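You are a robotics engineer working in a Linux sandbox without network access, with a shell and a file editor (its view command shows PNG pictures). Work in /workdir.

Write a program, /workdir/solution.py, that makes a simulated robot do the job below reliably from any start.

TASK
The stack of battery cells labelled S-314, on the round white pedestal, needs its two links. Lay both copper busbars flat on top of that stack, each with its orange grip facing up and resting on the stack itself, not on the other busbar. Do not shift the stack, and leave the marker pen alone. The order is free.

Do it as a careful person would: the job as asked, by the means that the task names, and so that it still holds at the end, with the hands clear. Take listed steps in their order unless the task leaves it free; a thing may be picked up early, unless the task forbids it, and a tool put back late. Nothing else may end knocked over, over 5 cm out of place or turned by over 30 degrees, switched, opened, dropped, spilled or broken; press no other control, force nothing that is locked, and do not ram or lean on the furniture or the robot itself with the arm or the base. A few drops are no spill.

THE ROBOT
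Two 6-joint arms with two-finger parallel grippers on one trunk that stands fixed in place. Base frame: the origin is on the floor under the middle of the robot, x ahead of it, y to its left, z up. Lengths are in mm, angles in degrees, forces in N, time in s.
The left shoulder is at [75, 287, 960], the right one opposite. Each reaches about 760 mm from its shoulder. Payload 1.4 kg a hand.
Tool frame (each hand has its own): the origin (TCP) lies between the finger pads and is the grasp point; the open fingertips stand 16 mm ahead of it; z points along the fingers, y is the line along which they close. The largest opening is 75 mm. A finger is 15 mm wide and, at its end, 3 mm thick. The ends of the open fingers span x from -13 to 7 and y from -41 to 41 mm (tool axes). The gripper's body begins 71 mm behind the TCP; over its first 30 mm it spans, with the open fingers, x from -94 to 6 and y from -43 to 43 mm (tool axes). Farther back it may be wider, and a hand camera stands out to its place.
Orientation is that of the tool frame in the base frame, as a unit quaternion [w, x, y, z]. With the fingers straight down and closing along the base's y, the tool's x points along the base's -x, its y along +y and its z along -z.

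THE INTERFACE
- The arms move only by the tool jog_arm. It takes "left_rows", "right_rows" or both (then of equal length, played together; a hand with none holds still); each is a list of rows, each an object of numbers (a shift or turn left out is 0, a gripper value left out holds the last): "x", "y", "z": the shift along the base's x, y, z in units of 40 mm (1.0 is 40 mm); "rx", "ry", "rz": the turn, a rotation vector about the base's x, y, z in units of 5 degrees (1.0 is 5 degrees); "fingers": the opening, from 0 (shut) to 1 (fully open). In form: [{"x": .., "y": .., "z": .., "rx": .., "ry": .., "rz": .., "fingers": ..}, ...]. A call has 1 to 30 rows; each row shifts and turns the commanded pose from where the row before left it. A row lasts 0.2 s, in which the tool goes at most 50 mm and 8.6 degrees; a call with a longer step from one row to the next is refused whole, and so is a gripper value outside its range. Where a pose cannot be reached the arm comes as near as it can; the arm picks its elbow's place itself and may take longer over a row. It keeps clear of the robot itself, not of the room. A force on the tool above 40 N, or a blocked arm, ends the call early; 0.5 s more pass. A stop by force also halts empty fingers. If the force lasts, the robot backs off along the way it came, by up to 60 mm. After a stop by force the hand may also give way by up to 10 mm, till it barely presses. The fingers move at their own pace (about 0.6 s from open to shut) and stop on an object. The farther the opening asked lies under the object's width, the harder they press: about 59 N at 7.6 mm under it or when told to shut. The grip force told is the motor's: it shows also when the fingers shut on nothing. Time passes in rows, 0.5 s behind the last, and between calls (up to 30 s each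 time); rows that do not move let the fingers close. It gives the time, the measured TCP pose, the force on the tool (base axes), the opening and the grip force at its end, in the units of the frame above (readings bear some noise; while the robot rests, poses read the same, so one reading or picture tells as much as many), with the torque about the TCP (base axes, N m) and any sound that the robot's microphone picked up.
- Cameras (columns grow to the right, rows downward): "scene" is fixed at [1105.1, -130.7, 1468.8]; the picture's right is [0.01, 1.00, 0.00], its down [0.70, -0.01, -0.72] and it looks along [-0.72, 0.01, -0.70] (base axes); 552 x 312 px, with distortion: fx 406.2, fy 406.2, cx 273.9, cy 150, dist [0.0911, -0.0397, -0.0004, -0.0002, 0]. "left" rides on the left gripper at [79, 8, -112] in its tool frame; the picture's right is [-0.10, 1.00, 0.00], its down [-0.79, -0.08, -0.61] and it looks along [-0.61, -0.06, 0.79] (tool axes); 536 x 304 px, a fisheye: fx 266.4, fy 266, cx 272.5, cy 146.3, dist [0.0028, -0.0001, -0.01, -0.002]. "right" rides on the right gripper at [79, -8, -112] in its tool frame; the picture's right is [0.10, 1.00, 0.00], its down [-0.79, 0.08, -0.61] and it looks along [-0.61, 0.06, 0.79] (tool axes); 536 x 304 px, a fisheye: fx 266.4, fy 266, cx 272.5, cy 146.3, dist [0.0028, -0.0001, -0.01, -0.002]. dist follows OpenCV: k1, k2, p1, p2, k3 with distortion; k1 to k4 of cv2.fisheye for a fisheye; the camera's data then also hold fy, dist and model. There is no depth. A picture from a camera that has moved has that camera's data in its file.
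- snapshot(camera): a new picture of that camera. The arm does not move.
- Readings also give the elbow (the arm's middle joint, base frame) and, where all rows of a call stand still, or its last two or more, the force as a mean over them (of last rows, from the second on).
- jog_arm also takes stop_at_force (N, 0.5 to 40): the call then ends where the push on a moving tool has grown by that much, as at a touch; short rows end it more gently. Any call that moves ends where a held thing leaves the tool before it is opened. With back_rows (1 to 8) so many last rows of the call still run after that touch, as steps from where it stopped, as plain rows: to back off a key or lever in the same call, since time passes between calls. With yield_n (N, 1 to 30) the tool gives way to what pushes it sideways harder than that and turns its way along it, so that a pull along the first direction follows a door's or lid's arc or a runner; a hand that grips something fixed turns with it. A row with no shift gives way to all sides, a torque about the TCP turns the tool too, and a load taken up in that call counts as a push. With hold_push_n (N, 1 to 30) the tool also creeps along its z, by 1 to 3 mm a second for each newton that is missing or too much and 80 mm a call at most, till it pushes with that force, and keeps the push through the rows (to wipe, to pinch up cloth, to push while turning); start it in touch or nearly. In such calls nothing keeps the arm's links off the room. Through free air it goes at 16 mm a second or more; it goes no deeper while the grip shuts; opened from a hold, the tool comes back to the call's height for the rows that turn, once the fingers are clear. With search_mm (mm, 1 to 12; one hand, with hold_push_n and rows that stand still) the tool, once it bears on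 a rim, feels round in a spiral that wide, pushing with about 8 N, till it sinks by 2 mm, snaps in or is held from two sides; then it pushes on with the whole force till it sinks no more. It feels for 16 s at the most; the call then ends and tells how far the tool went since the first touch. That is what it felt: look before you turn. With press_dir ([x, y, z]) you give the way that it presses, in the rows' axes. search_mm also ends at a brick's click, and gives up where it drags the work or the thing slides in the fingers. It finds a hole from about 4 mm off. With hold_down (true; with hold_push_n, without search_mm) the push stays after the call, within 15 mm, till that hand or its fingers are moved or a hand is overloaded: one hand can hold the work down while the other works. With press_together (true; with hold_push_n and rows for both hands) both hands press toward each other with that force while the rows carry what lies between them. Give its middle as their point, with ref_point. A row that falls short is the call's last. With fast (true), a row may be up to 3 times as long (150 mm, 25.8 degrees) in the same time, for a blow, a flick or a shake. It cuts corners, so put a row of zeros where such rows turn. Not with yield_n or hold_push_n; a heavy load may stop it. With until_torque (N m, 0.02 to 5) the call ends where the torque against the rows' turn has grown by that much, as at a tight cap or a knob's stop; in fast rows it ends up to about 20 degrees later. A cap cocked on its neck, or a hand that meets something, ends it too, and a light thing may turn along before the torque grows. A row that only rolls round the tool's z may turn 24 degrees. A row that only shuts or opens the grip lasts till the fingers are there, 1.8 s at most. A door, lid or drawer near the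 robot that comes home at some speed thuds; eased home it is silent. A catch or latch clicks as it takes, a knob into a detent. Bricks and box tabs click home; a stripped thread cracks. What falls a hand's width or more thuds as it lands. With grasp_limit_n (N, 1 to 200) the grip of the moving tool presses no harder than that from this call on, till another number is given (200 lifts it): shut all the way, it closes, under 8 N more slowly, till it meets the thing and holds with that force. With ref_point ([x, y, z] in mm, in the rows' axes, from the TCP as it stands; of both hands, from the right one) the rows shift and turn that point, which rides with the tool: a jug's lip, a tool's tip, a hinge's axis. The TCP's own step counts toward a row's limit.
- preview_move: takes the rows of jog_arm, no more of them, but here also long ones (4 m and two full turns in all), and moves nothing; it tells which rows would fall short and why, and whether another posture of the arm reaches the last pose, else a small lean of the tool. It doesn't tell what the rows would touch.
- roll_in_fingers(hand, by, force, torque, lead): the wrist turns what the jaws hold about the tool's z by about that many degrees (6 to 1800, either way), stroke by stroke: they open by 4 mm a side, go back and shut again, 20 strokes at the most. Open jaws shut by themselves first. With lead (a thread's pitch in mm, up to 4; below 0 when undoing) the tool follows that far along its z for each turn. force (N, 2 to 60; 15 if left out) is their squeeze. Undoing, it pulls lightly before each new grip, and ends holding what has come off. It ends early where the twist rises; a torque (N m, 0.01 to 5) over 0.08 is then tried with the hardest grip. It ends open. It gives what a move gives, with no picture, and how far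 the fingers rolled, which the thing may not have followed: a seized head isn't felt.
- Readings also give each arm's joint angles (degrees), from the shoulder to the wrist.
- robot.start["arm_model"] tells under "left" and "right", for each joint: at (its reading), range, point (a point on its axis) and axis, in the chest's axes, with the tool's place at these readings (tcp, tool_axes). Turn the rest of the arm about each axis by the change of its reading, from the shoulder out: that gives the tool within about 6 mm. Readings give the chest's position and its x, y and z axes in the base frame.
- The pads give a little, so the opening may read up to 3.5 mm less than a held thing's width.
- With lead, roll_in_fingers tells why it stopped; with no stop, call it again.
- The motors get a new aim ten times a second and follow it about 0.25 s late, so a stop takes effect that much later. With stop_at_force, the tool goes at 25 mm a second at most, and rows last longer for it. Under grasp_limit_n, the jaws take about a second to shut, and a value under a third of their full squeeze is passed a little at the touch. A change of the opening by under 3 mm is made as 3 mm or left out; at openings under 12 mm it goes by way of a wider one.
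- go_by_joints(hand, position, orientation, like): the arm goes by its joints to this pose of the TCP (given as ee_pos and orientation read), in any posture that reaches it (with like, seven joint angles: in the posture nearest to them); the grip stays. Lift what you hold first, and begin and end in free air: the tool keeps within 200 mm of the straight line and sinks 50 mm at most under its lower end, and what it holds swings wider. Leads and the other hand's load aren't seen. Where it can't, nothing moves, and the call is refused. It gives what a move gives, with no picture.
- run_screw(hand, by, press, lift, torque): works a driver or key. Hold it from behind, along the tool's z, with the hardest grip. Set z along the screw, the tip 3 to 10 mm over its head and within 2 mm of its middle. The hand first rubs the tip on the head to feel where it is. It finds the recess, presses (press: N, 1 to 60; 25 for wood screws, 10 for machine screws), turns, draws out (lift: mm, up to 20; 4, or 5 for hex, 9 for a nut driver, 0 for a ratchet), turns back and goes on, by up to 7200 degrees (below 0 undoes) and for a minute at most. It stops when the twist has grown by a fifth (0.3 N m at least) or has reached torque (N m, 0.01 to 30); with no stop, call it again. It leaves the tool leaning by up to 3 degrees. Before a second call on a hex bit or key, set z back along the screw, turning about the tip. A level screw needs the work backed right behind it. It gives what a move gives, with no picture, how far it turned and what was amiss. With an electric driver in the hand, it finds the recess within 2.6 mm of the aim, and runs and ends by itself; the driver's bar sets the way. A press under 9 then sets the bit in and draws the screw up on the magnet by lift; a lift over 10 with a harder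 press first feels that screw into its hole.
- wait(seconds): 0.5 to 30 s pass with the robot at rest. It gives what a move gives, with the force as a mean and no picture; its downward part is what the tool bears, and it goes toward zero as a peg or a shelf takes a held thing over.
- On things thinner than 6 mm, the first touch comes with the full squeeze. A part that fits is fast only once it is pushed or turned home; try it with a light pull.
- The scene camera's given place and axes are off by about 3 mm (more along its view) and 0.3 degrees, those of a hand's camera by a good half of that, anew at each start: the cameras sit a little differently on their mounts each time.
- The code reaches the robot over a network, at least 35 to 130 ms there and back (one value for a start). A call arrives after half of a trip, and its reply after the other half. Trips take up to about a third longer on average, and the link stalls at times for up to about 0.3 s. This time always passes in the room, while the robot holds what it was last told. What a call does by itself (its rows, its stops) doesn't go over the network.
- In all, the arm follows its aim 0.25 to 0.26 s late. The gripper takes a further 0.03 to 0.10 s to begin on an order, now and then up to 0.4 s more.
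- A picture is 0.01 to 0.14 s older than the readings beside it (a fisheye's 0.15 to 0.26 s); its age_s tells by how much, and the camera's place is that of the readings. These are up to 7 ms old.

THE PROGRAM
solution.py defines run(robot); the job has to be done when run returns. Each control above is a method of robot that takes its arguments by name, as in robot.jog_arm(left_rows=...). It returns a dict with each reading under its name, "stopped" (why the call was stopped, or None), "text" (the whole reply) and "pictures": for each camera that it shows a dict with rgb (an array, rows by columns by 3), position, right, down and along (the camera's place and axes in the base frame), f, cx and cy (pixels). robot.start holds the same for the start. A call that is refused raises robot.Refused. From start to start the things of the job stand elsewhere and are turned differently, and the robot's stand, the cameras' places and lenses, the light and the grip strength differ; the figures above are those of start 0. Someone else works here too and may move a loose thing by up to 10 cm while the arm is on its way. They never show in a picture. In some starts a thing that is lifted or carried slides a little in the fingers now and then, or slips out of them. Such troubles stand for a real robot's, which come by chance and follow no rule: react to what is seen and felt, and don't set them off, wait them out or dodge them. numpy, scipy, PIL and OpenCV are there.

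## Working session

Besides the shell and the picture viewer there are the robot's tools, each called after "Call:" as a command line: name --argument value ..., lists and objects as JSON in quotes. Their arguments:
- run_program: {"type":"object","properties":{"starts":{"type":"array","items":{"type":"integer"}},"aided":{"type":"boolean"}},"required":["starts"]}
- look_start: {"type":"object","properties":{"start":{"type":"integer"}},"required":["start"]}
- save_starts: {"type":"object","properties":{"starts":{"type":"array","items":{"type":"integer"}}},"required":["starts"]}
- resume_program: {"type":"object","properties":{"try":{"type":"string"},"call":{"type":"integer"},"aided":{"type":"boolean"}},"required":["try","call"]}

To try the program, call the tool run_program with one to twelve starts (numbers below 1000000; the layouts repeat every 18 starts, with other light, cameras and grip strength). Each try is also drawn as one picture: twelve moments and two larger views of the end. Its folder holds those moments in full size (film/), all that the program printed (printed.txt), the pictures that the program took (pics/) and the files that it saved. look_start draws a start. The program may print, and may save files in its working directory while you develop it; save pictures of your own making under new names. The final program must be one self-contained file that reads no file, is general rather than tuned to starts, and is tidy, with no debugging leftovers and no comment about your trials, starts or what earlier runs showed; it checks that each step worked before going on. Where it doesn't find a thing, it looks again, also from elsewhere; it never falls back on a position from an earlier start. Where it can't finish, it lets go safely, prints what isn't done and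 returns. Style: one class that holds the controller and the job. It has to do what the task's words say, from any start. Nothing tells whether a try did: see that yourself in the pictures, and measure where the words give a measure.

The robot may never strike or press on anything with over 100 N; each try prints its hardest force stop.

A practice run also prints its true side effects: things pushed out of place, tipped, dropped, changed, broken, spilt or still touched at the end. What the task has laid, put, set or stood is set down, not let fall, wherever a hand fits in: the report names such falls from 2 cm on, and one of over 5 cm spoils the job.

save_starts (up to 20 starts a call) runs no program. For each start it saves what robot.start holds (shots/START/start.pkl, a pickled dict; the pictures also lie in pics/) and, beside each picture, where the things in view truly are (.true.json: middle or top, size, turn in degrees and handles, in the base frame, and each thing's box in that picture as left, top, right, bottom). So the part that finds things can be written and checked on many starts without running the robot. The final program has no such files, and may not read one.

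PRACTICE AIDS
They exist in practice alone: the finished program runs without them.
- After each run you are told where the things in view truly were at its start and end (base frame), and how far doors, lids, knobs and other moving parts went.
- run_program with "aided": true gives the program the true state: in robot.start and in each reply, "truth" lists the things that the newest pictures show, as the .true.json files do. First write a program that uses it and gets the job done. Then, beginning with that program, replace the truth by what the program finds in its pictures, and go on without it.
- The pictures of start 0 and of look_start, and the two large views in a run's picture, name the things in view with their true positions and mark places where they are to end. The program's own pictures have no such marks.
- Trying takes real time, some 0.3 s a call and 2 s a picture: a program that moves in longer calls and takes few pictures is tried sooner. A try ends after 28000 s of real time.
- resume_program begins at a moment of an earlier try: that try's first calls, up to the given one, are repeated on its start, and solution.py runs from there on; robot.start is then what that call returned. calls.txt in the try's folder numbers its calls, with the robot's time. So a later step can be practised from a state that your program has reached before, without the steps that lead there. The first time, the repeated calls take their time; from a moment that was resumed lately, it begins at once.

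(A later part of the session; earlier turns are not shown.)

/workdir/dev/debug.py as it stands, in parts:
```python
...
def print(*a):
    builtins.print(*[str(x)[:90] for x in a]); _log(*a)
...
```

```bash
cd /workdir && cat src/4_job.py
```

```text
class Setback(Exception):
    """A step did not go as planned; the job looks again and goes on from there."""


class BusbarJob:
    """The controller of the two arms, and the job that they do."""

    def __init__(self, robot):
        self.robot, self.state = robot, robot.start
        self.aim = {hand: self.pose(hand) for hand in HANDS}        # the commanded poses
        self.sense = {hand: np.zeros(6) for hand in HANDS}          # the way each joint last went
        self.bias = {hand: np.zeros(6) for hand in HANDS}           # how far each joint settles off its aim
        self.resting = set()
        self.world = Record(view=None, pedestal=None, stack=None, pen=None, bars=[], failures=[])
        self.hold = None                                            # the busbar in hand, in the tool frame
        self.layer = None                                           # the hand that works on the stack
        self.offset = {hand: Record(p=np.zeros(3), yaw=0.0, measured=False) for hand in HANDS}  # see plan_slot
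        self.corrected = None                                       # a busbar whose roll a hand camera has put right
        self.before_fall = None                                     # the other busbars, while one lies as it fell

    # Moving

    def pose(self, hand):
        w, x, y, z = self.state[hand + "_orientation"]
        return np.array(self.state[hand + "_ee_pos"], float), Rotation.from_quat([x, y, z, w]).as_matrix()

    def width(self, hand):
        return self.state[hand + "_gripper_width"]

    def joints(self, hand):
        return inverse_kinematics(hand, *self.pose(hand))[0]

    def aim_for(self, hand, q):
        """The pose to command so that the joints, held back by their friction, come to rest at q."""
        dead_band = np.array([0.2, max(0.5, 0.3 + 0.85 * np.sin(np.radians(q[1]))), 0.5, 0.5, 0.3, 0.3])
        return forward_kinematics(hand, q + self.bias[hand] + self.sense[hand] * dead_band)

    def command(self, hand, aims, opening=None):
        """Lead the commanded pose through these aims, and let the arm settle."""
        rows, last = [], self.aim[hand]
        for aim in aims:
            row = np.r_[(aim[0] - last[0]) / 40, rotation_vector(aim[1] @ last[1].T) / 5]
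            pieces = int(max(np.linalg.norm(row[:3]) / 1.2, np.linalg.norm(row[3:]) / 1.65)) + 1
            rows += [dict(zip(("x", "y", "z", "rx", "ry", "rz"), (row / pieces).tolist())) for _ in range(pieces)]
            last = aim
        rows.append({"x": 0.0})
        if opening is not None:
            rows[0]["fingers"] = float(opening / FULL_OPENING)
        self.resting.discard(hand)
        for first in range(0, len(rows), 30):
            self.state = self.robot.jog_arm(**{hand + "_rows": rows[first:first + 30]})
            if self.state["stopped"]:
                self.aim[hand], self.sense[hand] = self.pose(hand), np.zeros(6)
                raise Setback(self.state["stopped"])
        self.aim[hand] = last

    def move(self, hand, poses, step, opening=None, in_free_air=True):
        """Go through these poses by step a row; in free air, learn from where the joints come to rest."""
        (p, R), q, aims = self.pose(hand), self.joints(hand), []
        for goal_p, goal_R in poses:
            shift, spin = goal_p - p, rotation_vector(goal_R @ R.T)
            count = int(max(np.linalg.norm(shift) / step, np.linalg.norm(spin) / 6.0)) + 1
            for part in np.arange(1, count + 1) / count:
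                before, q = q, inverse_kinematics(hand, p + part * shift, from_rotation_vector(part * spin) @ R)[0]
                q = np.clip(q, JOINT_LOW, JOINT_HIGH)
                self.sense[hand] = np.clip(self.sense[hand] + (q - before) / 0.15, -1, 1)
                aims.append(self.aim_for(hand, q))
            p, R = goal_p, goal_R
        self.command(hand, aims, opening)
        if in_free_air:
            short = np.clip(q - self.joints(hand), -1.5, 1.5) * (0, 1, 1, 1, 0, 0)
            self.bias[hand] = np.clip(self.bias[hand] + 0.35 * short, -1.5, 1.5)

    def lift(self, hand, height):
        p, R = self.pose(hand)
        self.move(hand, [(p + height * UP, R)], step=9.0, in_free_air=height > 0)

    def travel(self, hand, p, R, opening=None, by_way_of=None):
        """Go to a pose in free air: an empty hand high above everything, a loaded one just clear of it."""
        outline, things, headroom, lowest = hand_outline(FULL_OPENING), [], HEADROOM, CRUISE_Z
        loaded = self.hold is not None and self.hold.hand == hand
        if loaded:
            outline = np.vstack([outline, carried(BAR_OUTLINE, self.hold.p, self.hold.R)])
            things, headroom, lowest = obstacles(self.world), HEADROOM + self.hold.sag, PEDESTAL_Z
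        poses = [self.pose(hand)]
        for goal in filter(None, (by_way_of, (p, R))):
            poses += route(hand, poses[-1], goal, outline, things, headroom, lowest)
        self.move(hand, poses[1:] + [(p, R)], step=22.0 if loaded else 35.0, opening=opening)
        reached = forward_kinematics(hand, inverse_kinematics(hand, p, R)[0])[0]
        if np.linalg.norm(self.pose(hand)[0] - reached) > 25:
            raise Setback(f"the {hand} hand did not get where it was sent")

    def rest(self):
        """Put the hands away before the chest, where they leave the scene camera's view free."""
        for hand in HANDS:
            if hand not in self.resting:
                heading = -np.sign(FOOT[hand][1]) * 42.0
                self.travel(hand, FOOT[hand] + 215 * direction(heading) + 70 * UP, lean(heading, 15.0))
                self.resting.add(hand)

    def touch_down(self, hand, p, R, start, step=4.0, steps=2):
        """Lower the hand from start above this pose till it no longer follows for so many steps; then ease the push."""
        self.move(hand, [(p + start * UP, R)], step=8.0, in_free_air=False)
        heights = [self.pose(hand)[0][2]]
        self.lift(hand, -step)
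        for _ in np.arange(start, -35, -step):
            heights.append(self.pose(hand)[0][2])
            if len(heights) > steps and heights[-1 - steps] - heights[-1] < 0.35 * step * steps:
                self.sense[hand] = np.zeros(6)
                self.command(hand, [self.aim_for(hand, self.joints(hand))])
                return
            self.command(hand, [(self.aim[hand][0] - step * UP, self.aim[hand][1])])
        raise Setback("the hand met nothing where it was to touch down")

    # Looking

    def look(self, camera):
        """A new view, with the pixels marked that a working hand covers."""
        view = make_view(self.robot.snapshot(camera=camera)["pictures"][camera])
        if camera in HANDS:
            view.covered = view.grey < 0.3 * view.level
            return view
        for hand in set(HANDS) - self.resting:
            outline = hand_outline(FULL_OPENING)
            if self.hold is not None and self.hold.hand == hand:
                outline = np.vstack([outline, carried(BAR_OUTLINE * (1.2, 1.8, 1), self.hold.p, self.hold.R)])
            view.covered |= grow(outline_mask(view, carried(outline, *self.pose(hand))), 5)
        return view

    def search(self, finder, name):
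        """Look again with the scene camera, then from several places with each hand's, till the finder has a result."""
        found = finder(self.look("scene"))
        for hand in ("right", "left"):
            for swing in (25.0, 45.0, 5.0):
                if found is None:
                    heading = -np.sign(FOOT[hand][1]) * swing
                    self.travel(hand, FOOT[hand] + 400 * direction(heading) + 45 * UP, lean(heading, 12.0), FULL_OPENING)
                    found = finder(self.aligned(self.look(hand)))
            self.rest()
        if found is None:
            raise Setback(f"{name} was not found")
        return found

    def aligned(self, view):
        """A hand camera's view, turned so that it shows the stack or the pedestal where that is known to be."""
        world, seen, known = self.world, None, None
        view.covered[:] = False
        if world.stack is not None:
            stack = find_stack(view, world.stack.p, 90)
            seen, known = stack and stack.p, world.stack.p
        elif world.pedestal is not None:
            seen, known = find_pedestal(view), world.pedestal
        if seen is not None:
            seen, known = ((v - view.position) / np.linalg.norm(v - view.position) for v in (seen, known))
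            view.axes = view.axes @ Rotation.from_rotvec(np.cross(seen, known)).as_matrix().T
        return view

    def survey(self):
        """Find everything anew, with the arms out of the way."""
        def stack_in(view):
            return find_stack(view, world.pedestal, PEDESTAL_RADIUS - 25)

        def loose_bar_in(view):
            bars = find_bars(view, world.pedestal, world.stack)
            return next((bar for bar in bars if bar.p[2] < STACK_Z and bar.seen > 0.5), None)

        world, last_seen = self.world, self.world.bars
        self.rest()
        world.view, world.stack, world.bars = self.look("scene"), None, []
        if world.pedestal is None:
            world.pedestal = find_pedestal(world.view)
        if world.pedestal is None:
            world.pedestal = self.search(find_pedestal, "the pedestal")
        world.stack = stack_in(world.view) or self.search(stack_in, "the stack")
        world.pen = find_pen(world.view, world.pedestal, world.stack) or world.pen
        world.bars = [bar for bar in find_bars(world.view, world.pedestal, world.stack, last_seen) if bar.seen > 0.4]
        if len(world.bars) < 2 and all(bar.p[2] == STACK_Z for bar in world.bars):
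            world.bars.append(self.search(loose_bar_in, "a busbar"))
        world.bars = [self.corrected if self.corrected and same_place(bar, self.corrected) else bar for bar in world.bars]

    def moved_since_survey(self):
        """Take in what the scene camera shows around a working hand; tell whether something lies elsewhere now."""
        world, view = self.world, self.look("scene")
        stack = fit_stack(view, world.stack.p, world.stack.yaw)
        if stack is None or stack.score < 0.75:
            stack = find_stack(view, world.stack.p, 130)
        moved = bool(stack) and stack.score > 0.8 and not same_place(stack, world.stack)
        if moved:
            world.stack = stack
        pen = find_pen(view, world.pedestal, world.stack)
        if pen and world.pen and not is_hidden(view, world.pen.cap) and np.linalg.norm(pen.cap - world.pen.cap) > 20:
            world.pen, moved = pen, True
        found = [bar for bar in find_bars(view, world.pedestal, world.stack, world.bars) if bar.misfit < 0.3 and bar.seen > 0.7]
        new = [bar for bar in found if not any(same_place(bar, old) for old in world.bars)]
        for old in list(world.bars):
            if new and not is_hidden(view, old.p) and not any(same_place(bar, old) for bar in found):
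                world.bars = [bar for bar in world.bars if bar is not old] + [new.pop()]
                moved = True
        return moved

    def laid(self):
        """The busbars that lie well on the stack, but for one that has just fallen there."""
        return [bar for bar in self.world.bars if is_laid(self.world, bar)
                and (self.before_fall is None or any(same_place(bar, old) for old in self.before_fall))]

    # Taking a busbar

    def choose_grasp(self):
        """The easiest grasp on any busbar left; one that needs no setting down in between comes first."""
        world, laid = self.world, self.laid()
        loose = [bar for bar in world.bars if not any(bar is other for other in laid)]
        trial = Record(**{**vars(world), "bars": laid})
        costs = {hand: plan_slot(trial, nominal_hold(hand), self.offset[hand]).cost - 10 * (hand == self.layer)
                 for hand in HANDS}
        self.layer = min(costs, key=costs.get)
        if costs[self.layer] > CROWDED and laid:
            loose = laid
        loose = [bar for bar in loose if bar.p[2] == STACK_Z] or loose
        grasps = [grasp for bar in loose for hand in HANDS for grasp in plan_ways(world, bar, hand)]
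        for grasp in grasps:
            grasp.cost += 14 * (grasp.hand != self.layer or not grasp.by_ends)
            grasp.cost += 20 * sum(old.hand == grasp.hand and old.by_ends == grasp.by_ends
                                   and same_place(old.bar, grasp.bar) for old in world.failures)
        grasp = min(grasps, key=lambda grasp: grasp.cost)
        awkward = grasp.cost > 100 or any(same_place(old.bar, grasp.bar) for old in world.failures)
        if awkward and self.before_fall is not None and is_laid(world, grasp.bar):
            self.before_fall = None
            raise Setback("a busbar has to stay where it fell on the stack")
        if not np.isfinite(grasp.cost):
            raise Setback("no hand can reach the busbar")
        return grasp

    def sight(self, grasp, expected, slack, rolls=()):
        """The busbar to be grasped as the hand camera shows it, in the frame of the arm's readings."""
        view, others, beside = self.look(grasp.hand), [], []
        for bar in self.world.bars:
            p, R = (bar.p - grasp.bar.p) @ grasp.bar_R, grasp.bar_R.T @ bar.R
            if bar is not grasp.bar and bar.p[2] == grasp.bar.p[2] == STACK_Z:
                beside.append(Record(p=p, R=R, roll=bar.roll))
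            elif bar is not grasp.bar:
                others.append(Record(p=expected.p + expected.R @ p, R=expected.R @ R, roll=bar.roll))
        bar = fit_any_roll(lambda roll: locate_bar(view, expected.p, expected.R, roll, slack, view.covered, others, beside),
                           grasp.bar.roll, rolls)
        if bar is None or np.linalg.norm(rotation_vector(bar.R @ grasp.bar_R.T)) > 20:
            raise Setback("the busbar is not where it was seen")
        return bar

    def come_near(self, grasp, opening):
        """Bring the hand before the busbar, and check with its camera where and how that lies."""
        self.world.failures.append(grasp)
        p, R = viewpoint(grasp.p, grasp.heading), grasp.R
        if grasp.tilt > LOOKING_TILT:
            p, R = drawn_back(grasp.hand, p + 15 * UP, lean(grasp.heading, LOOKING_TILT - 3))
        self.travel(grasp.hand, p, R, opening)
        if self.moved_since_survey():
            raise Setback("something has been moved")
        bar = self.sight(grasp, Record(p=grasp.bar.p, R=grasp.bar_R), (20, 20, 20, 4, 4, 8), ROLLS)
        if bar.roll != grasp.bar.roll:
            self.world.failures.pop()
            self.corrected = Record(**{**vars(grasp.bar), "roll": bar.roll, "R": grasp.bar_R, "yaw": bearing(grasp.bar_R[:, 0])})
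            raise Setback("the busbar lies another way up than it seemed from afar")
        return bar

    def guided(self, grasp, bar, shift):
        """The arm's reading that has the hand shifted so from its planned pose, going by the busbar as seen."""
        p, twist = self.pose(grasp.hand)[0], bar.R @ grasp.bar_R.T
        return within_reach(grasp.hand, p + grasp.p - grasp.bar.p + shift - (p - bar.p) @ twist, twist @ grasp.R)

    def push(self, push):
        """Stroke a busbar with shut fingers; the next survey tells what came of it."""
        hand, (start, touch, end) = push.hand, push.stroke
        bar = self.come_near(push, FULL_OPENING)
        self.move(hand, [self.guided(push, bar, shift) for shift in (start + 35 * UP, start, touch)],
                  step=6.0, opening=0.0, in_free_air=False)
        p, R = self.pose(hand)
        self.move(hand, [(p + end - touch, R), (p + end - touch + 35 * UP, R)], step=6.0)

    def approach(self, grasp):
        """Guide the open fingers round the grip by the hand camera; gives the busbar as last seen.

        A hand that has to lean too far for that goes by its first look, by its offset, and by touch.
        """
        hand, ahead, wanted = grasp.hand, direction(grasp.heading), grasp.p - grasp.bar.p
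        bar, blind = self.come_near(grasp, OPENING[grasp.by_ends]), grasp.tilt > LOOKING_TILT
        if blind and self.offset[hand].measured:
            p, yaw = self.pose(hand)[0], bearing(grasp.bar_R[:, 0])
            height = self.guided(grasp, bar, np.zeros(3))[0][2] - grasp.p[2]
            bar.R, bar.yaw = turn("Z", yaw - bar.yaw) @ bar.R, yaw
            bar.p = p + bar.R @ grasp.bar_R.T @ (grasp.bar.p + np.r_[self.offset[hand].p[:2], height] - p)
        for touching in (False, True) * 3:
            p, twist = self.pose(hand)[0], bar.R @ grasp.bar_R.T
            goal = self.guided(grasp, bar, -2 * ahead if touching else (22 + 10 * blind) * UP - 12 * ahead)
            if touching:
                self.touch_down(hand, *goal, start=10.0 if blind else 3.0, step=3.5, steps=1)
            else:
                self.move(hand, [goal], step=10.0)
            shift = self.pose(hand)[0] - p
            bar.p = bar.p + shift - twist @ shift
            if not blind:
                bar = self.sight(grasp, bar, (10, 10, 10, 0, 0, 8) if touching else (10, 10, 10, 4, 4, 8))
            (p, R), twist = self.pose(hand), bar.R @ grasp.bar_R.T
            miss = ((p + R @ FINGERTIP - bar.p) @ twist - wanted - grasp.R @ FINGERTIP) @ turn("Z", grasp.heading)
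            if touching and np.all(np.abs(miss) < ((6.5, 8, 7.5) if grasp.by_ends else (9, 8, 9.5))):
                return bar
        raise Setback("the fingers did not get round the grip")

    def take(self, grasp):
        """Grasp a busbar and lift it."""
        hand = grasp.hand
        bar = self.approach(grasp)
        self.command(hand, [], opening=0.0)
        if abs(self.width(hand) - 2 * GRIP_HALF[0 if grasp.by_ends else 1]) > 7:
            raise Setback("the fingers did not close on the grip")
        self.world.failures.pop()
        self.before_fall = self.corrected = None
        p, R = self.pose(hand)
        twist = R.T @ turn("Z", bar.yaw) @ bar.R.T @ R      # the hand's true axes in those that are read
        self.hold = Record(hand=hand, by_ends=grasp.by_ends, roll=bar.roll, width=self.width(hand), taken_at=(p, R), setbacks=0,
                           p=twist @ ((bar.p - p) @ R * (1, 0, 1)), R=twist @ R.T @ bar.R,
                           twist=twist, sag=bar.p[2] - grasp.bar.p[2])
        if not self.offset[hand].measured:
            self.offset[hand].p = 0.7 * (bar.p - grasp.bar.p) * (1, 1, 0) + 5 * UP
        self.world.bars = [other for other in self.world.bars if other is not grasp.bar]
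        self.lift(hand, HEADROOM)
        self.check_hold()

    def check_grip(self):
        if abs(self.width(self.hold.hand) - self.hold.width) > 8:
            raise Setback("the busbar has slipped")

    def check_hold(self):
        """Measure how the busbar sits in the fingers now."""
        self.check_grip()
        hold = self.hold
        view, (p, R) = self.look(hold.hand), self.pose(hold.hand)
        R = R @ hold.twist.T
        bar = locate_bar(view, p + R @ hold.p, R @ hold.R, hold.roll, (8, 8, 8, 10, 10, 10), view.covered)
        if bar:
            hold.p, hold.R = (bar.p - p) @ R, R.T @ bar.R

    # Setting it down

    def release_pose(self, target, above=0.0, level=False):
        """The arm's reading that has the held busbar at or above its target."""
        hold, offset = self.hold, self.offset[self.hold.hand]
        place, yaw = target.p + (hold.sag + above) * UP, target.yaw
        if target.p[2] > PEDESTAL_Z:
            place, yaw = place + offset.p, yaw + offset.yaw
        return release_poses(hold, place, yaw, tilt_of(hold.R) if level else target.tilt)

    def hover(self, plan):
        """Carry the busbar, level as far as the arm allows, to above the place that plan gives; plan anew on changes."""
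        hand = self.hold.hand
        for _ in range(3):
            target = plan()
            if not np.isfinite(target.cost):
                raise Setback("there is no place for the busbar within reach")
            p, R = self.release_pose(target, HEADROOM)
            level = drawn_back(hand, *self.release_pose(target, HEADROOM, level=True))
            direct = self.hold.roll or np.linalg.norm(p - self.pose(hand)[0]) < 80
            self.travel(hand, p, R, by_way_of=None if direct else level)
            before = self.hold.R
            self.check_hold()
            if not self.moved_since_survey() and np.linalg.norm(rotation_vector(self.hold.R @ before.T)) < 10:
                return target
        raise Setback("things do not stay where they were seen")

    def let_go(self):
        """Open the fingers on the busbar that has been set down, and lift them off it."""
        hand, self.hold = self.hold.hand, None
        self.command(hand, [], opening=min(self.width(hand) + 18, FULL_OPENING))
        self.lift(hand, 30.0)

    def set_aside(self):
        """Set the busbar down grip up on the pedestal, where the laying hand can take it by its ends."""
        hand = self.hold.hand
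        spot = self.hover(lambda: plan_spot(self.world, self.hold, self.layer, self.pose(hand)[0]))
        self.touch_down(hand, *self.release_pose(spot), start=24.0 if self.hold.roll else 12.0)
        self.let_go()

    def put_back(self):
        """Set whatever the fingers hold down where it was taken, however it hangs in them."""
        hand, (p, R) = self.hold.hand, self.hold.taken_at
        self.lift(hand, 25.0)
        self.travel(hand, p + 60 * UP, R)
        self.touch_down(hand, p, R, start=48.0)
        self.let_go()

    def measure_held(self, slot):
        """Where the scene camera shows that the busbar, touching the stack, will come to lie; None if it is hidden."""
        view, (p, R), offset = self.look("scene"), self.pose(self.hold.hand), self.offset[self.hold.hand]
        bar = Record(p=p + R @ self.hold.p - offset.p, R=turn("Z", -offset.yaw) @ R @ self.hold.R)
        fingers, height = view.covered & (view.grey < 0.45 * view.level), slot.p[2]
        for _ in range(2):
            origin = np.r_[bar.p[:2], height - settling(bar.R)[2]]
            bar = locate_bar(view, origin, bar.R, 0, (14, 14, 0, 0, 0, 10), fingers, self.world.bars)
            if bar is None or bar.seen < 0.68:
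                return None
            place = bar.p + settling(bar.R)
            height = bearing_height(self.world.stack, place, bar.yaw)
        return Record(p=place, yaw=bar.yaw)

    @staticmethod
    def correct(offset, slot, bar):
        """Take a busbar's miss of its slot into the offset; gives how much it matters."""
        miss, turned = (bar.p - slot.p) * (1, 1, 0), wrap(bar.yaw - slot.yaw, 180)
        gain = 0.65 if offset.measured else 1.0
        offset.p, offset.yaw, offset.measured = offset.p - gain * miss, offset.yaw - gain * turned, True
        return np.hypot(miss @ direction(slot.yaw + 90), 0.7 * miss @ direction(slot.yaw)) + 0.5 * abs(turned)

    def lay(self):
        """Set the busbar on the stack, and let go once the scene camera shows it in its slot.

        Where the hand hides it, it goes by the arm's readings, and is checked once the hand is away.
        """
        hand, offset, slot = self.hold.hand, self.offset[self.hold.hand], None
        for allowed in (3.5, 4.0, 4.5, 5.5, 7.0, 9.0):
            if slot is None or inverse_kinematics(hand, *self.release_pose(slot))[1] > LONGEST_STRETCH + 1:
                slot = self.hover(lambda: plan_slot(self.world, self.hold, offset))
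            self.move(hand, [self.release_pose(slot, 25.0)], step=10.0)
            p, R = self.release_pose(slot)
            self.touch_down(hand, p, R, start=12.0)
            self.check_grip()
            offset.p[2] += self.pose(hand)[0][2] - p[2]
            bar = self.measure_held(slot)
            if bar is None:
                self.let_go()
                self.survey()
                bar = min(self.world.bars, key=lambda bar: np.linalg.norm(bar.p - slot.p), default=None)
                if bar and np.linalg.norm(bar.p - slot.p) < 30:
                    self.correct(offset, slot, bar)
                return
            if self.correct(offset, slot, bar) < allowed:
                self.let_go()
                return
            self.lift(hand, 25.0)
        raise Setback("the busbar did not come to its slot")

    # The job

    def recover(self, giving_up=False):
        """After a setback: put back a busbar that is held badly or keeps failing, and free the fingers."""
        hold = self.hold
        if hold is not None:
            self.command(hold.hand, [], opening=0.0)
            if self.width(hold.hand) > EMPTY_WIDTH:
                hold.setbacks += 1
                if giving_up or hold.setbacks > 1 or abs(self.width(hold.hand) - hold.width) > 8:
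                    self.put_back()
                return
            self.hold, self.before_fall = None, self.world.bars
        for hand in set(HANDS) - self.resting:
            if EMPTY_WIDTH < self.width(hand) < 55:
                self.command(hand, [], opening=self.width(hand) + 18)

    def step(self):
        """Do the next thing that is needed; gives True once both busbars are seen in place."""
        if self.hold is None:
            self.survey()
            if len(self.laid()) == 2:
                return True
            grasp = self.choose_grasp()
            if grasp.stroke is not None:
                self.push(grasp)
                return False
            self.take(grasp)
        if self.hold.hand == self.layer and self.hold.by_ends:
            self.lay()
        else:
            self.set_aside()
        return False

    def give_up(self, reason):
        """Leave everything safe, and tell what is not done."""
        try:
            self.recover(giving_up=True)
            self.rest()
        except (Setback, self.robot.Refused) as setback:
            print(f"The hands could not be put away: {setback}.")
        print(f"Not done: {2 - len(self.laid())} of the two busbars not seen lying on the stack ({reason}).")

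    def work(self):
        setbacks = []
        for _ in range(MOST_STEPS):
            try:
                if setbacks:
                    self.recover()
                if self.step():
                    print("Both busbars lie on the stack.")
                    return
                setbacks = []
            except (Setback, self.robot.Refused) as setback:
                print(f"Setback: {setback}.")
                setbacks.append(str(setback))
                if setbacks.count(setbacks[-1]) > 4:
                    break
        self.give_up(setbacks[-1] if setbacks else "it took too many tries")


def run(robot):
    BusbarJob(robot).work()
```

```bash
cd /workdir && cat dev/build.sh dev/ed.py dev/debug.py dev/sum.py; cat dev/mksights.py; cat dev/lib.py; ls runs | tail -15
```

```text
#!/bin/bash
cd /workdir; cat src/0_head.py src/1_geom.py src/2_vision.py src/3_plan.py src/4_job.py > solution.py
[ "$1" = debug ] && cat dev/debug.py >> solution.py
python3 -c "import ast;ast.parse(open('solution.py').read())" && wc -l solution.py
def sub(path, pairs):
    path='/workdir/'+path
    s=open(path).read()
    for a,b in pairs:
        assert s.count(a)==1,(path,a,s.count(a))
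        s=s.replace(a,b)
    open(path,'w').write(s)


# ---- development wrapper ----
import functools
np.set_printoptions(precision=1, suppress=True, linewidth=200)
import builtins
def _log(*a):
    with open('log.txt','a') as f: builtins.print(*a,file=f)
def print(*a):
    builtins.print(*[str(x)[:90] for x in a]); _log(*a)
def _truth(job):
    T = job.state.get('truth') or []
    return ' '.join(f"[{t['centre'][0]:.0f} {t['centre'][1]:.0f} {t['centre'][2]:.0f} y{t['yaw']:.0f} t{t['tilt']}]" for t in T if 'bus' in t['name'])
def _wrap(name, show):
    f = getattr(BusbarJob, name)
    @functools.wraps(f)
    def g(self, *a, **k):
        r = f(self, *a, **k)
        _log(f"{self.state['time']:.0f} {name}", show(self, r, *a), _truth(self))
        return r
    setattr(BusbarJob, name, g)
def _bar(b): return 'None' if b is None else f"{b.p} y{b.yaw:.0f} r{b.roll} m{b.misfit:.2f} s{b.seen:.2f}"
def _tilt(R): return np.degrees(np.arccos(-R[2, 2]))
def _sight(s, b, g, *a):
    p, R = s.pose(g.hand); tw = b.R @ g.bar_R.T
    miss = ((p + R @ FINGERTIP - b.p) @ tw - (g.p - g.bar.p) - g.R @ FINGERTIP) @ turn('Z', g.heading)
    return f"d{b.p - g.bar.p} E{rotation_vector(tw) @ turn('Z', g.heading)} miss{miss} r{b.roll} m{b.misfit:.2f} str{inverse_kinematics(g.hand, p, R)[1]:.0f}"
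_wrap('survey', lambda s, r: f"stack {s.world.stack.p[:2]} y{s.world.stack.yaw:.0f} " + ' | '.join(_bar(b) + (f" mg{margin_on_stack(s.world.stack, carried(BAR_OUTLINE, b.p, b.R)).min():.0f}" + f" way{seating(s.world.stack, b.p[None], np.array([b.yaw]))[0].ravel()} laid={is_laid(s.world, b)}" if b.p[2] > 800 else '') for b in s.world.bars))
_wrap('choose_grasp', lambda s, g: f"{g.hand} ends={g.by_ends} cost {g.cost:.0f} head {g.heading:.0f} tilt {_tilt(g.R):.0f} layer {s.layer}")
_wrap('sight', _sight)
_wrap('check_hold', lambda s, r: f"{s.hold.p} rot{rotation_vector(s.hold.R @ nominal_hold('left').R.T)} w{s.state[s.hold.hand + '_gripper_width']}")
_wrap('hover', lambda s, t, *a: f"{t.p} y{t.yaw:.0f} tilt {t.tilt:.0f} cost {t.cost:.0f} err {s.pose(s.hold.hand)[0] - s.release_pose(t)[0] - HEADROOM * UP}")
_wrap('touch_down', lambda s, r, h, p, R, *a: f"err {s.pose(h)[0] - p} str{inverse_kinematics(h, p, R)[1]:.0f}")
_cor = BusbarJob.correct
def _co(o, slot, b):
    r = _cor(o, slot, b)
    _log(f"   correct {r:.1f} {b.p[:2] - slot.p[:2]} off {o.p} {o.yaw:.1f} tilt {slot.tilt}")
    return r
BusbarJob.correct = staticmethod(_co)
_lb, _last = locate_bar, [None]
def locate_bar(*a, **k):
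    _last[0] = _lb(*a, **k)
    return _last[0]
def _mh(s, r, slot):
    b, T = _last[0], s.state.get('truth') or []
    st = [t for t in T if 'stack' in t['name']]
    if b is None or not st: return 'None'
    mid = b.p + 7 * b.R[:, 2]
    t = min((t for t in T if 'bus' in t['name']), key=lambda t: np.linalg.norm(t['centre'] - mid))
    return f"{'HIDDEN' if r is None else 'ok'} seen {b.seen:.2f} m{b.misfit:.2f} err {(mid - s.world.stack.p - t['centre'] + st[0]['centre'])[:2]} {wrap(b.yaw - t['yaw'], 180):.0f}"
_wrap('measure_held', _mh)
_wrap('push', lambda s, r, g: f'{g.stroke.ravel()}')
_cmd = BusbarJob.command
def _c(self, hand, aims, opening=None):
    import sys
    _cmd(self, hand, aims, opening)
    qa = inverse_kinematics(hand, *self.aim[hand])[0]
    q = inverse_kinematics(hand, *self.pose(hand))[0]
    f, names = sys._getframe(1), []
    while f and len(names) < 5: names.append(f.f_code.co_name); f = f.f_back
    with open('cmd.txt', 'a') as o: builtins.print(f"{self.state['time']:.0f}", '/'.join(n for n in names if n != 'g'), hand, 'p', self.pose(hand)[0], 'lead', self.aim[hand][0] - self.pose(hand)[0], 'q', q, 'qa-q', (qa - q)[1:4], 'bias', self.bias[hand][1:4], 'F', self.state[hand + '_contact_force'], _truth(self), file=o)
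BusbarJob.command = _c
_wrap('let_go', lambda s, r: '')
_wrap('put_back', lambda s, r: '')
_wrap('search', lambda s, r, f, n: f'{n} {getattr(r, "p", r)}')
import sys,glob,re
for d in sorted(glob.glob(f'/workdir/runs/{sys.argv[1]}'+('' if '_' in sys.argv[1] else '_*')),key=lambda d:int(d.split('start')[1])):
    L=open((glob.glob(d+'/**/log.txt',recursive=True)+[d+'/printed.txt'])[0]).read().splitlines()
    print('==',d.split('/')[-1],'lines',len(L))
    for l in L:
        if len(sys.argv)>2 and re.search(sys.argv[2],l) or l.startswith(('Setback','Both','Not','Trace','  File')) or 'Error' in l: print('  ',l[:210])
exec(open('/workdir/dev/t10.py').read().split('for d in sorted')[0])
out=[]
for d in sorted(glob.glob('/workdir/runs/0[23]*_start*')):
    if int(d.split('/')[-1][:3])<29 or not os.path.exists(d+'/log.txt'): continue
    L=open(d+'/log.txt').read().splitlines()
    calls=[float(l.split()[1]) for l in open(d+'/calls.txt') if re.match(r'\d+ [\d.]+ s snapshot',l)]
    pics=[p for p in sorted(glob.glob(d+'/pics/*.png')) if not os.path.basename(p).startswith('000')]
    if len(pics)!=len(calls): continue
    k=0;used=set()
    for l in L:
        if ' survey ' in l: bars=[(np.array(x.split(),float).tolist(),float(y),int(r)) for x,y,r in re.findall(r'\[([-\d. ]+)\] y(-?\d+) r(-?\d+)',l)]; k=0
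        if 'choose_grasp' in l: hand=l.split()[2]; ends=l.split()[3][5:]; head=float(re.search(r'head (-?\d+)',l).group(1))
        m=re.match(r'(\d+) sight d\[(.*?)\] E\[(.*?)\] miss\[(.*?)\] r(-?\d+) m([\d.]+)',l)
        if m:
            k+=1;t=int(m.group(1))
            c=[p for p,tt in zip(pics,calls) if hand in os.path.basename(p) and t-1.2<tt<t+1.2 and p not in used]
            if not c: continue
            used.add(c[0])
            tr=[[int(x) for x in b] for b in re.findall(r'\[(-?\d+) (-?\d+) (-?\d+) y(-?\d+) t(\d+)\]',l)]
            out.append(dict(pic=c[0],scene=pics[0],t=t,k=k,hand=hand,ends=ends,head=head,bars=bars,d=list(map(float,m.group(2).split())),E=list(map(float,m.group(3).split())),roll=int(m.group(5)),m=float(m.group(6)),truth=tr))
json.dump(out,open('/workdir/dev/sights.json','w'));print(len(out),sum(o['ends']!='True' for o in out))
import sys,pickle,json,time,os
for n in ('0_head','1_geom','2_vision','3_plan','4_job'):
    if os.path.exists(f'/workdir/src/{n}.py'): exec(compile(open(f'/workdir/src/{n}.py').read(),n,'exec'))
np.set_printoptions(precision=1,suppress=True,linewidth=200)
def start(s): return pickle.load(open(f'/workdir/shots/{s}/start.pkl','rb'))
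def truth(s): return json.load(open(f'/workdir/shots/{s}/pics/000_scene.true.json'))['things']
def picture(path):
    d=json.load(open(path[:-4]+'.json'));d['rgb']=cv2.imread(path)[...,::-1];return d
032_start62
032_start77
032_start96
033_start144
033_start145
033_start146
033_start147
033_start148
033_start149
033_start150
033_start151
033_start152
033_start153
033_start154
033_start155
```

```bash
cd /workdir && cat > dev/td.py <<'E'
import sys,glob,re,numpy as np
np.set_printoptions(precision=1,suppress=True,linewidth=200)
rows={}
for d in sorted(glob.glob('/workdir/runs/0*_start*')):
    n=int(d.split('/')[-1][:3])
    if n<int(sys.argv[1]): continue
    try: L=open(d+'/log.txt').read().splitlines()
    except: continue
    for i,l in enumerate(L):
        m=re.match(r'\d+ touch_down err \[(.*?)\]',l)
        if m:
            e=np.array(m.group(1).split(),float)
            nxt=L[i+1].split()[1] if i+1<len(L) else ''
            ends=[x for x in L[:i] if 'choose_grasp' in x][-1].split()[3]
            rows.setdefault(nxt+(' '+ends if nxt=='sight' else ''),[]).append((e[2],d.split('/')[-1]))
for k,v in rows.items():
    z=np.array([a for a,_ in v]);print(k,len(z),np.percentile(z,[0,2,10,50,90,98,100]),[b for a,b in v if a>12][:12])
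E
python3 dev/td.py 29; grep -n "" runs/033_start146/log.txt | sed -n 1,40p | cut -c1-220
```

```text
sight ends=True 162 [-4.4 -1.2  0.2  3.3  5.8 12.7 23.5] ['031_start62', '031_start62', '031_start62', '031_start62', '033_start153', '033_start153']
correct 73 [-8.6 -5.4 -4.2 -0.1  2.5  4.8  8. ] []
let_go 72 [-11.3  -9.5  -2.8   0.9   2.7   5.3  18.1] ['033_start151']
sight ends=False 65 [-3.1 -0.   2.5  5.6  8.6 16.9 20. ] ['031_start62', '031_start62', '031_start62', '031_start62']
the 23 [-3.2 -3.1 -2.4  2.3  8.5 11.7 11.8] []
measure_held 126 [-10.8  -7.6  -4.    0.1   3.1  24.2  43.6] ['033_start153', '033_start153', '033_start153']
check_hold 15 [-4.9 -4.7 -4.  -0.1  5.   6.   6.2] []
touch_down 12 [-8.6 -7.  -0.9  8.8 11.9 12.2 12.3] ['031_start140']
1:6 survey stack [694.6 -13.8] y99 [561.1 110.6 770. ] y171 r0 m0.07 s1.13 | [485.4 -42.6 770. ] y127 r0 m0.10 s1.02 [483 -42 777 y127 t0] [559 112 777 y170 t0]
2:6 choose_grasp right ends=True cost 0 head 397 tilt 45 layer right [483 -42 777 y127 t0] [559 112 777 y170 t0]
3:12 sight d[  0.2   0.4 -11. ] E[ 1.3  6.  -1. ] miss[-57.8  -1.4  47.4] r0 m0.05 str292 [483 -42 777 y127 t0] [559 112 777 y170 t0]
4:14 sight d[-1.4  1.9 -8.1] E[ 1.2  6.4 -0.9] miss[-9.8 -2.5 23.2] r0 m0.04 str354 [483 -42 777 y127 t0] [559 112 777 y170 t0]
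5:17 touch_down err [1.5 1.  4.4] str361 [483 -41 777 y126 t0] [559 112 777 y170 t0]
6:17 sight d[ 0.1  2.  -6.9] E[ 1.2  6.4 -1.4] miss[0.5 0.5 4.2] r0 m0.04 str365 [483 -41 777 y126 t0] [559 112 777 y170 t0]
7:20 check_hold [11.1 -0.7 20.8] rot[ 1.8 -6.4  0.2] w42.8 [481 -42 809 y126 t1] [559 112 777 y170 t0]
8:26 check_hold [10.9 -0.4 21.6] rot[ 0.3 -5.4 -0.8] w42.8 [697 -2 908 y115 t26] [559 112 777 y170 t0]
9:26 hover [707.4   0.6 866. ] y-66 tilt 66 cost 14 err [ 0.2 -0.8 -8.1] [697 -2 908 y115 t26] [559 112 777 y170 t0]
10:32 touch_down err [-5.3 -2.7 -3.6] str483 [691 -3 877 y114 t27] [559 112 777 y170 t0]
11:32 measure_held ok seen 0.94 m0.04 err [ 0.3 -1.2] -0 [691 -3 877 y114 t27] [559 112 777 y170 t0]
12:   correct 12.7 [-11.6  -4.8] off [11.7  6.2  1.4] 0.2 tilt 66.0
13:42 touch_down err [0.1 0.6 0. ] str495 [708 6 878 y115 t29] [559 112 777 y170 t0]
14:42 measure_held ok seen 0.96 m0.05 err [-0.2 -0.8] -0 [708 6 878 y115 t29] [559 112 777 y170 t0]
15:   correct 7.0 [4.9 4.7] off [8.5 3.1 1.4] -0.2 tilt 66.0
16:49 touch_down err [2.2 0.9 0.1] str491 [707 2 878 y114 t29] [559 112 777 y170 t0]
17:49 measure_held ok seen 0.97 m0.04 err [ 0.1 -0.6] -0 [707 2 878 y114 t29] [559 112 777 y170 t0]
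18:   correct 4.4 [4.2 0.8] off [5.8 2.6 1.5] -0.0 tilt 66.0
19:52 let_go  [709 3 871 y114 t4] [559 112 777 y170 t0]
20:60 survey stack [694.5 -13.8] y99 [710.    1.2 863.5] y117 r0 m0.07 s1.15 mg16 way[-14.6 -32.    6.9] laid=True | [561.2 110.5 770. ] y171 r0 m0.07 s1.13 [709 3 871 y114 t4] [559 112 777 y170 t0]
21:60 choose_grasp left ends=False cost 40 head 351 tilt 45 layer right [709 3 871 y114 t4] [559 112 777 y170 t0]
22:65 sight d[ 9.1  0.4 -9.1] E[-1.7  0.4  1.5] miss[-60.5  -0.5  51.2] r0 m0.02 str301 [709 3 871 y114 t4] [559 112 777 y170 t0]
23:68 sight d[14.6  0.7 -7.7] E[-2.7 -0.6  1.3] miss[-18.8   0.9  20.1] r0 m0.01 str339 [709 3 871 y114 t4] [559 112 777 y170 t0]
24:Setback: stopped in row 4 (left hand): the force on the tool passed its limit at 40 N (the readings are from after the stop); the commanded pose is now the measured one.
25:75 survey stack [694.5 -13.8] y99 [710.    1.1 863.5] y117 r0 m0.07 s1.15 mg16 way[-14.5 -32.1   6.9] laid=True | [561.2 110.6 770. ] y171 r0 m0.07 s1.13 [709 3 871 y114 t4] [559 112 777 y170 t0]
26:75 choose_grasp left ends=False cost 60 head 351 tilt 45 layer right [709 3 871 y114 t4] [559 112 777 y170 t0]
27:80 sight d[ 11.3  -0.2 -10.3] E[ 0.4 -0.1  2.1] miss[-61.2   5.1  55.4] r0 m0.02 str301 [709 3 871 y114 t4] [559 112 777 y170 t0]
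28:83 sight d[15.2  1.8 -7.9] E[-2.2 -0.7  1. ] miss[-16.4  -4.2  18.5] r0 m0.01 str343 [709 3 871 y114 t4] [559 112 777 y170 t0]
29:86 touch_down err [ 6.5 -3.   7.8] str349 [709 3 871 y114 t4] [559 112 777 y170 t0]
30:86 sight d[15.7  0.7 -6.3] E[-2.2 -0.7  1. ] miss[ 4.3 -1.   6.1] r0 m0.01 str354 [709 3 871 y114 t4] [559 112 777 y170 t0]
31:89 check_hold [-8.4  1.1 40.3] rot[-68.2  -2.1 -62.3] w24.0 [709 3 871 y114 t4] [558 111 807 y171 t1]
32:95 check_hold [-8.3  2.1 39.5] rot[-67.1  -1.5 -63.1] w24.0 [709 3 871 y114 t4] [518 -27 804 y105 t3]
33:95 hover [520. -40. 770.] y288 tilt 47 cost 14 err [ 0.7  1.6 -2.5] [709 3 871 y114 t4] [518 -27 804 y105 t3]
34:100 touch_down err [ 7.1 -2.   6.5] str423 [709 3 871 y114 t4] [523 -32 778 y104 t2]
35:103 let_go  [709 3 871 y114 t4] [523 -32 777 y105 t0]
36:109 survey stack [694.5 -13.8] y99 [710.    1.2 863.5] y117 r0 m0.07 s1.15 mg16 way[-14.6 -32.    6.8] laid=True | [525.5 -32.8 770. ] y104 r0 m0.10 s1.04 [709 3 871 y114 t4] [523 -32 777 y105 t0]
37:109 choose_grasp right ends=True cost 1 head 374 tilt 45 layer right [709 3 871 y114 t4] [523 -32 777 y105 t0]
38:114 sight d[  0.4  -2.2 -10.4] E[ 0.6  4.9 -0.7] miss[-52.8   5.   51.1] r0 m0.04 str339 [709 3 871 y114 t4] [523 -32 777 y105 t0]
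39:117 sight d[ 0.3 -1.4 -7.9] E[ 0.5  5.2 -0.8] miss[-8.3  0.1 23.9] r0 m0.04 str392 [709 3 871 y114 t4] [523 -32 777 y105 t0]
40:120 touch_down err [4.6 4.7 5.2] str398 [709 3 871 y114 t4] [524 -32 777 y105 t0]
```

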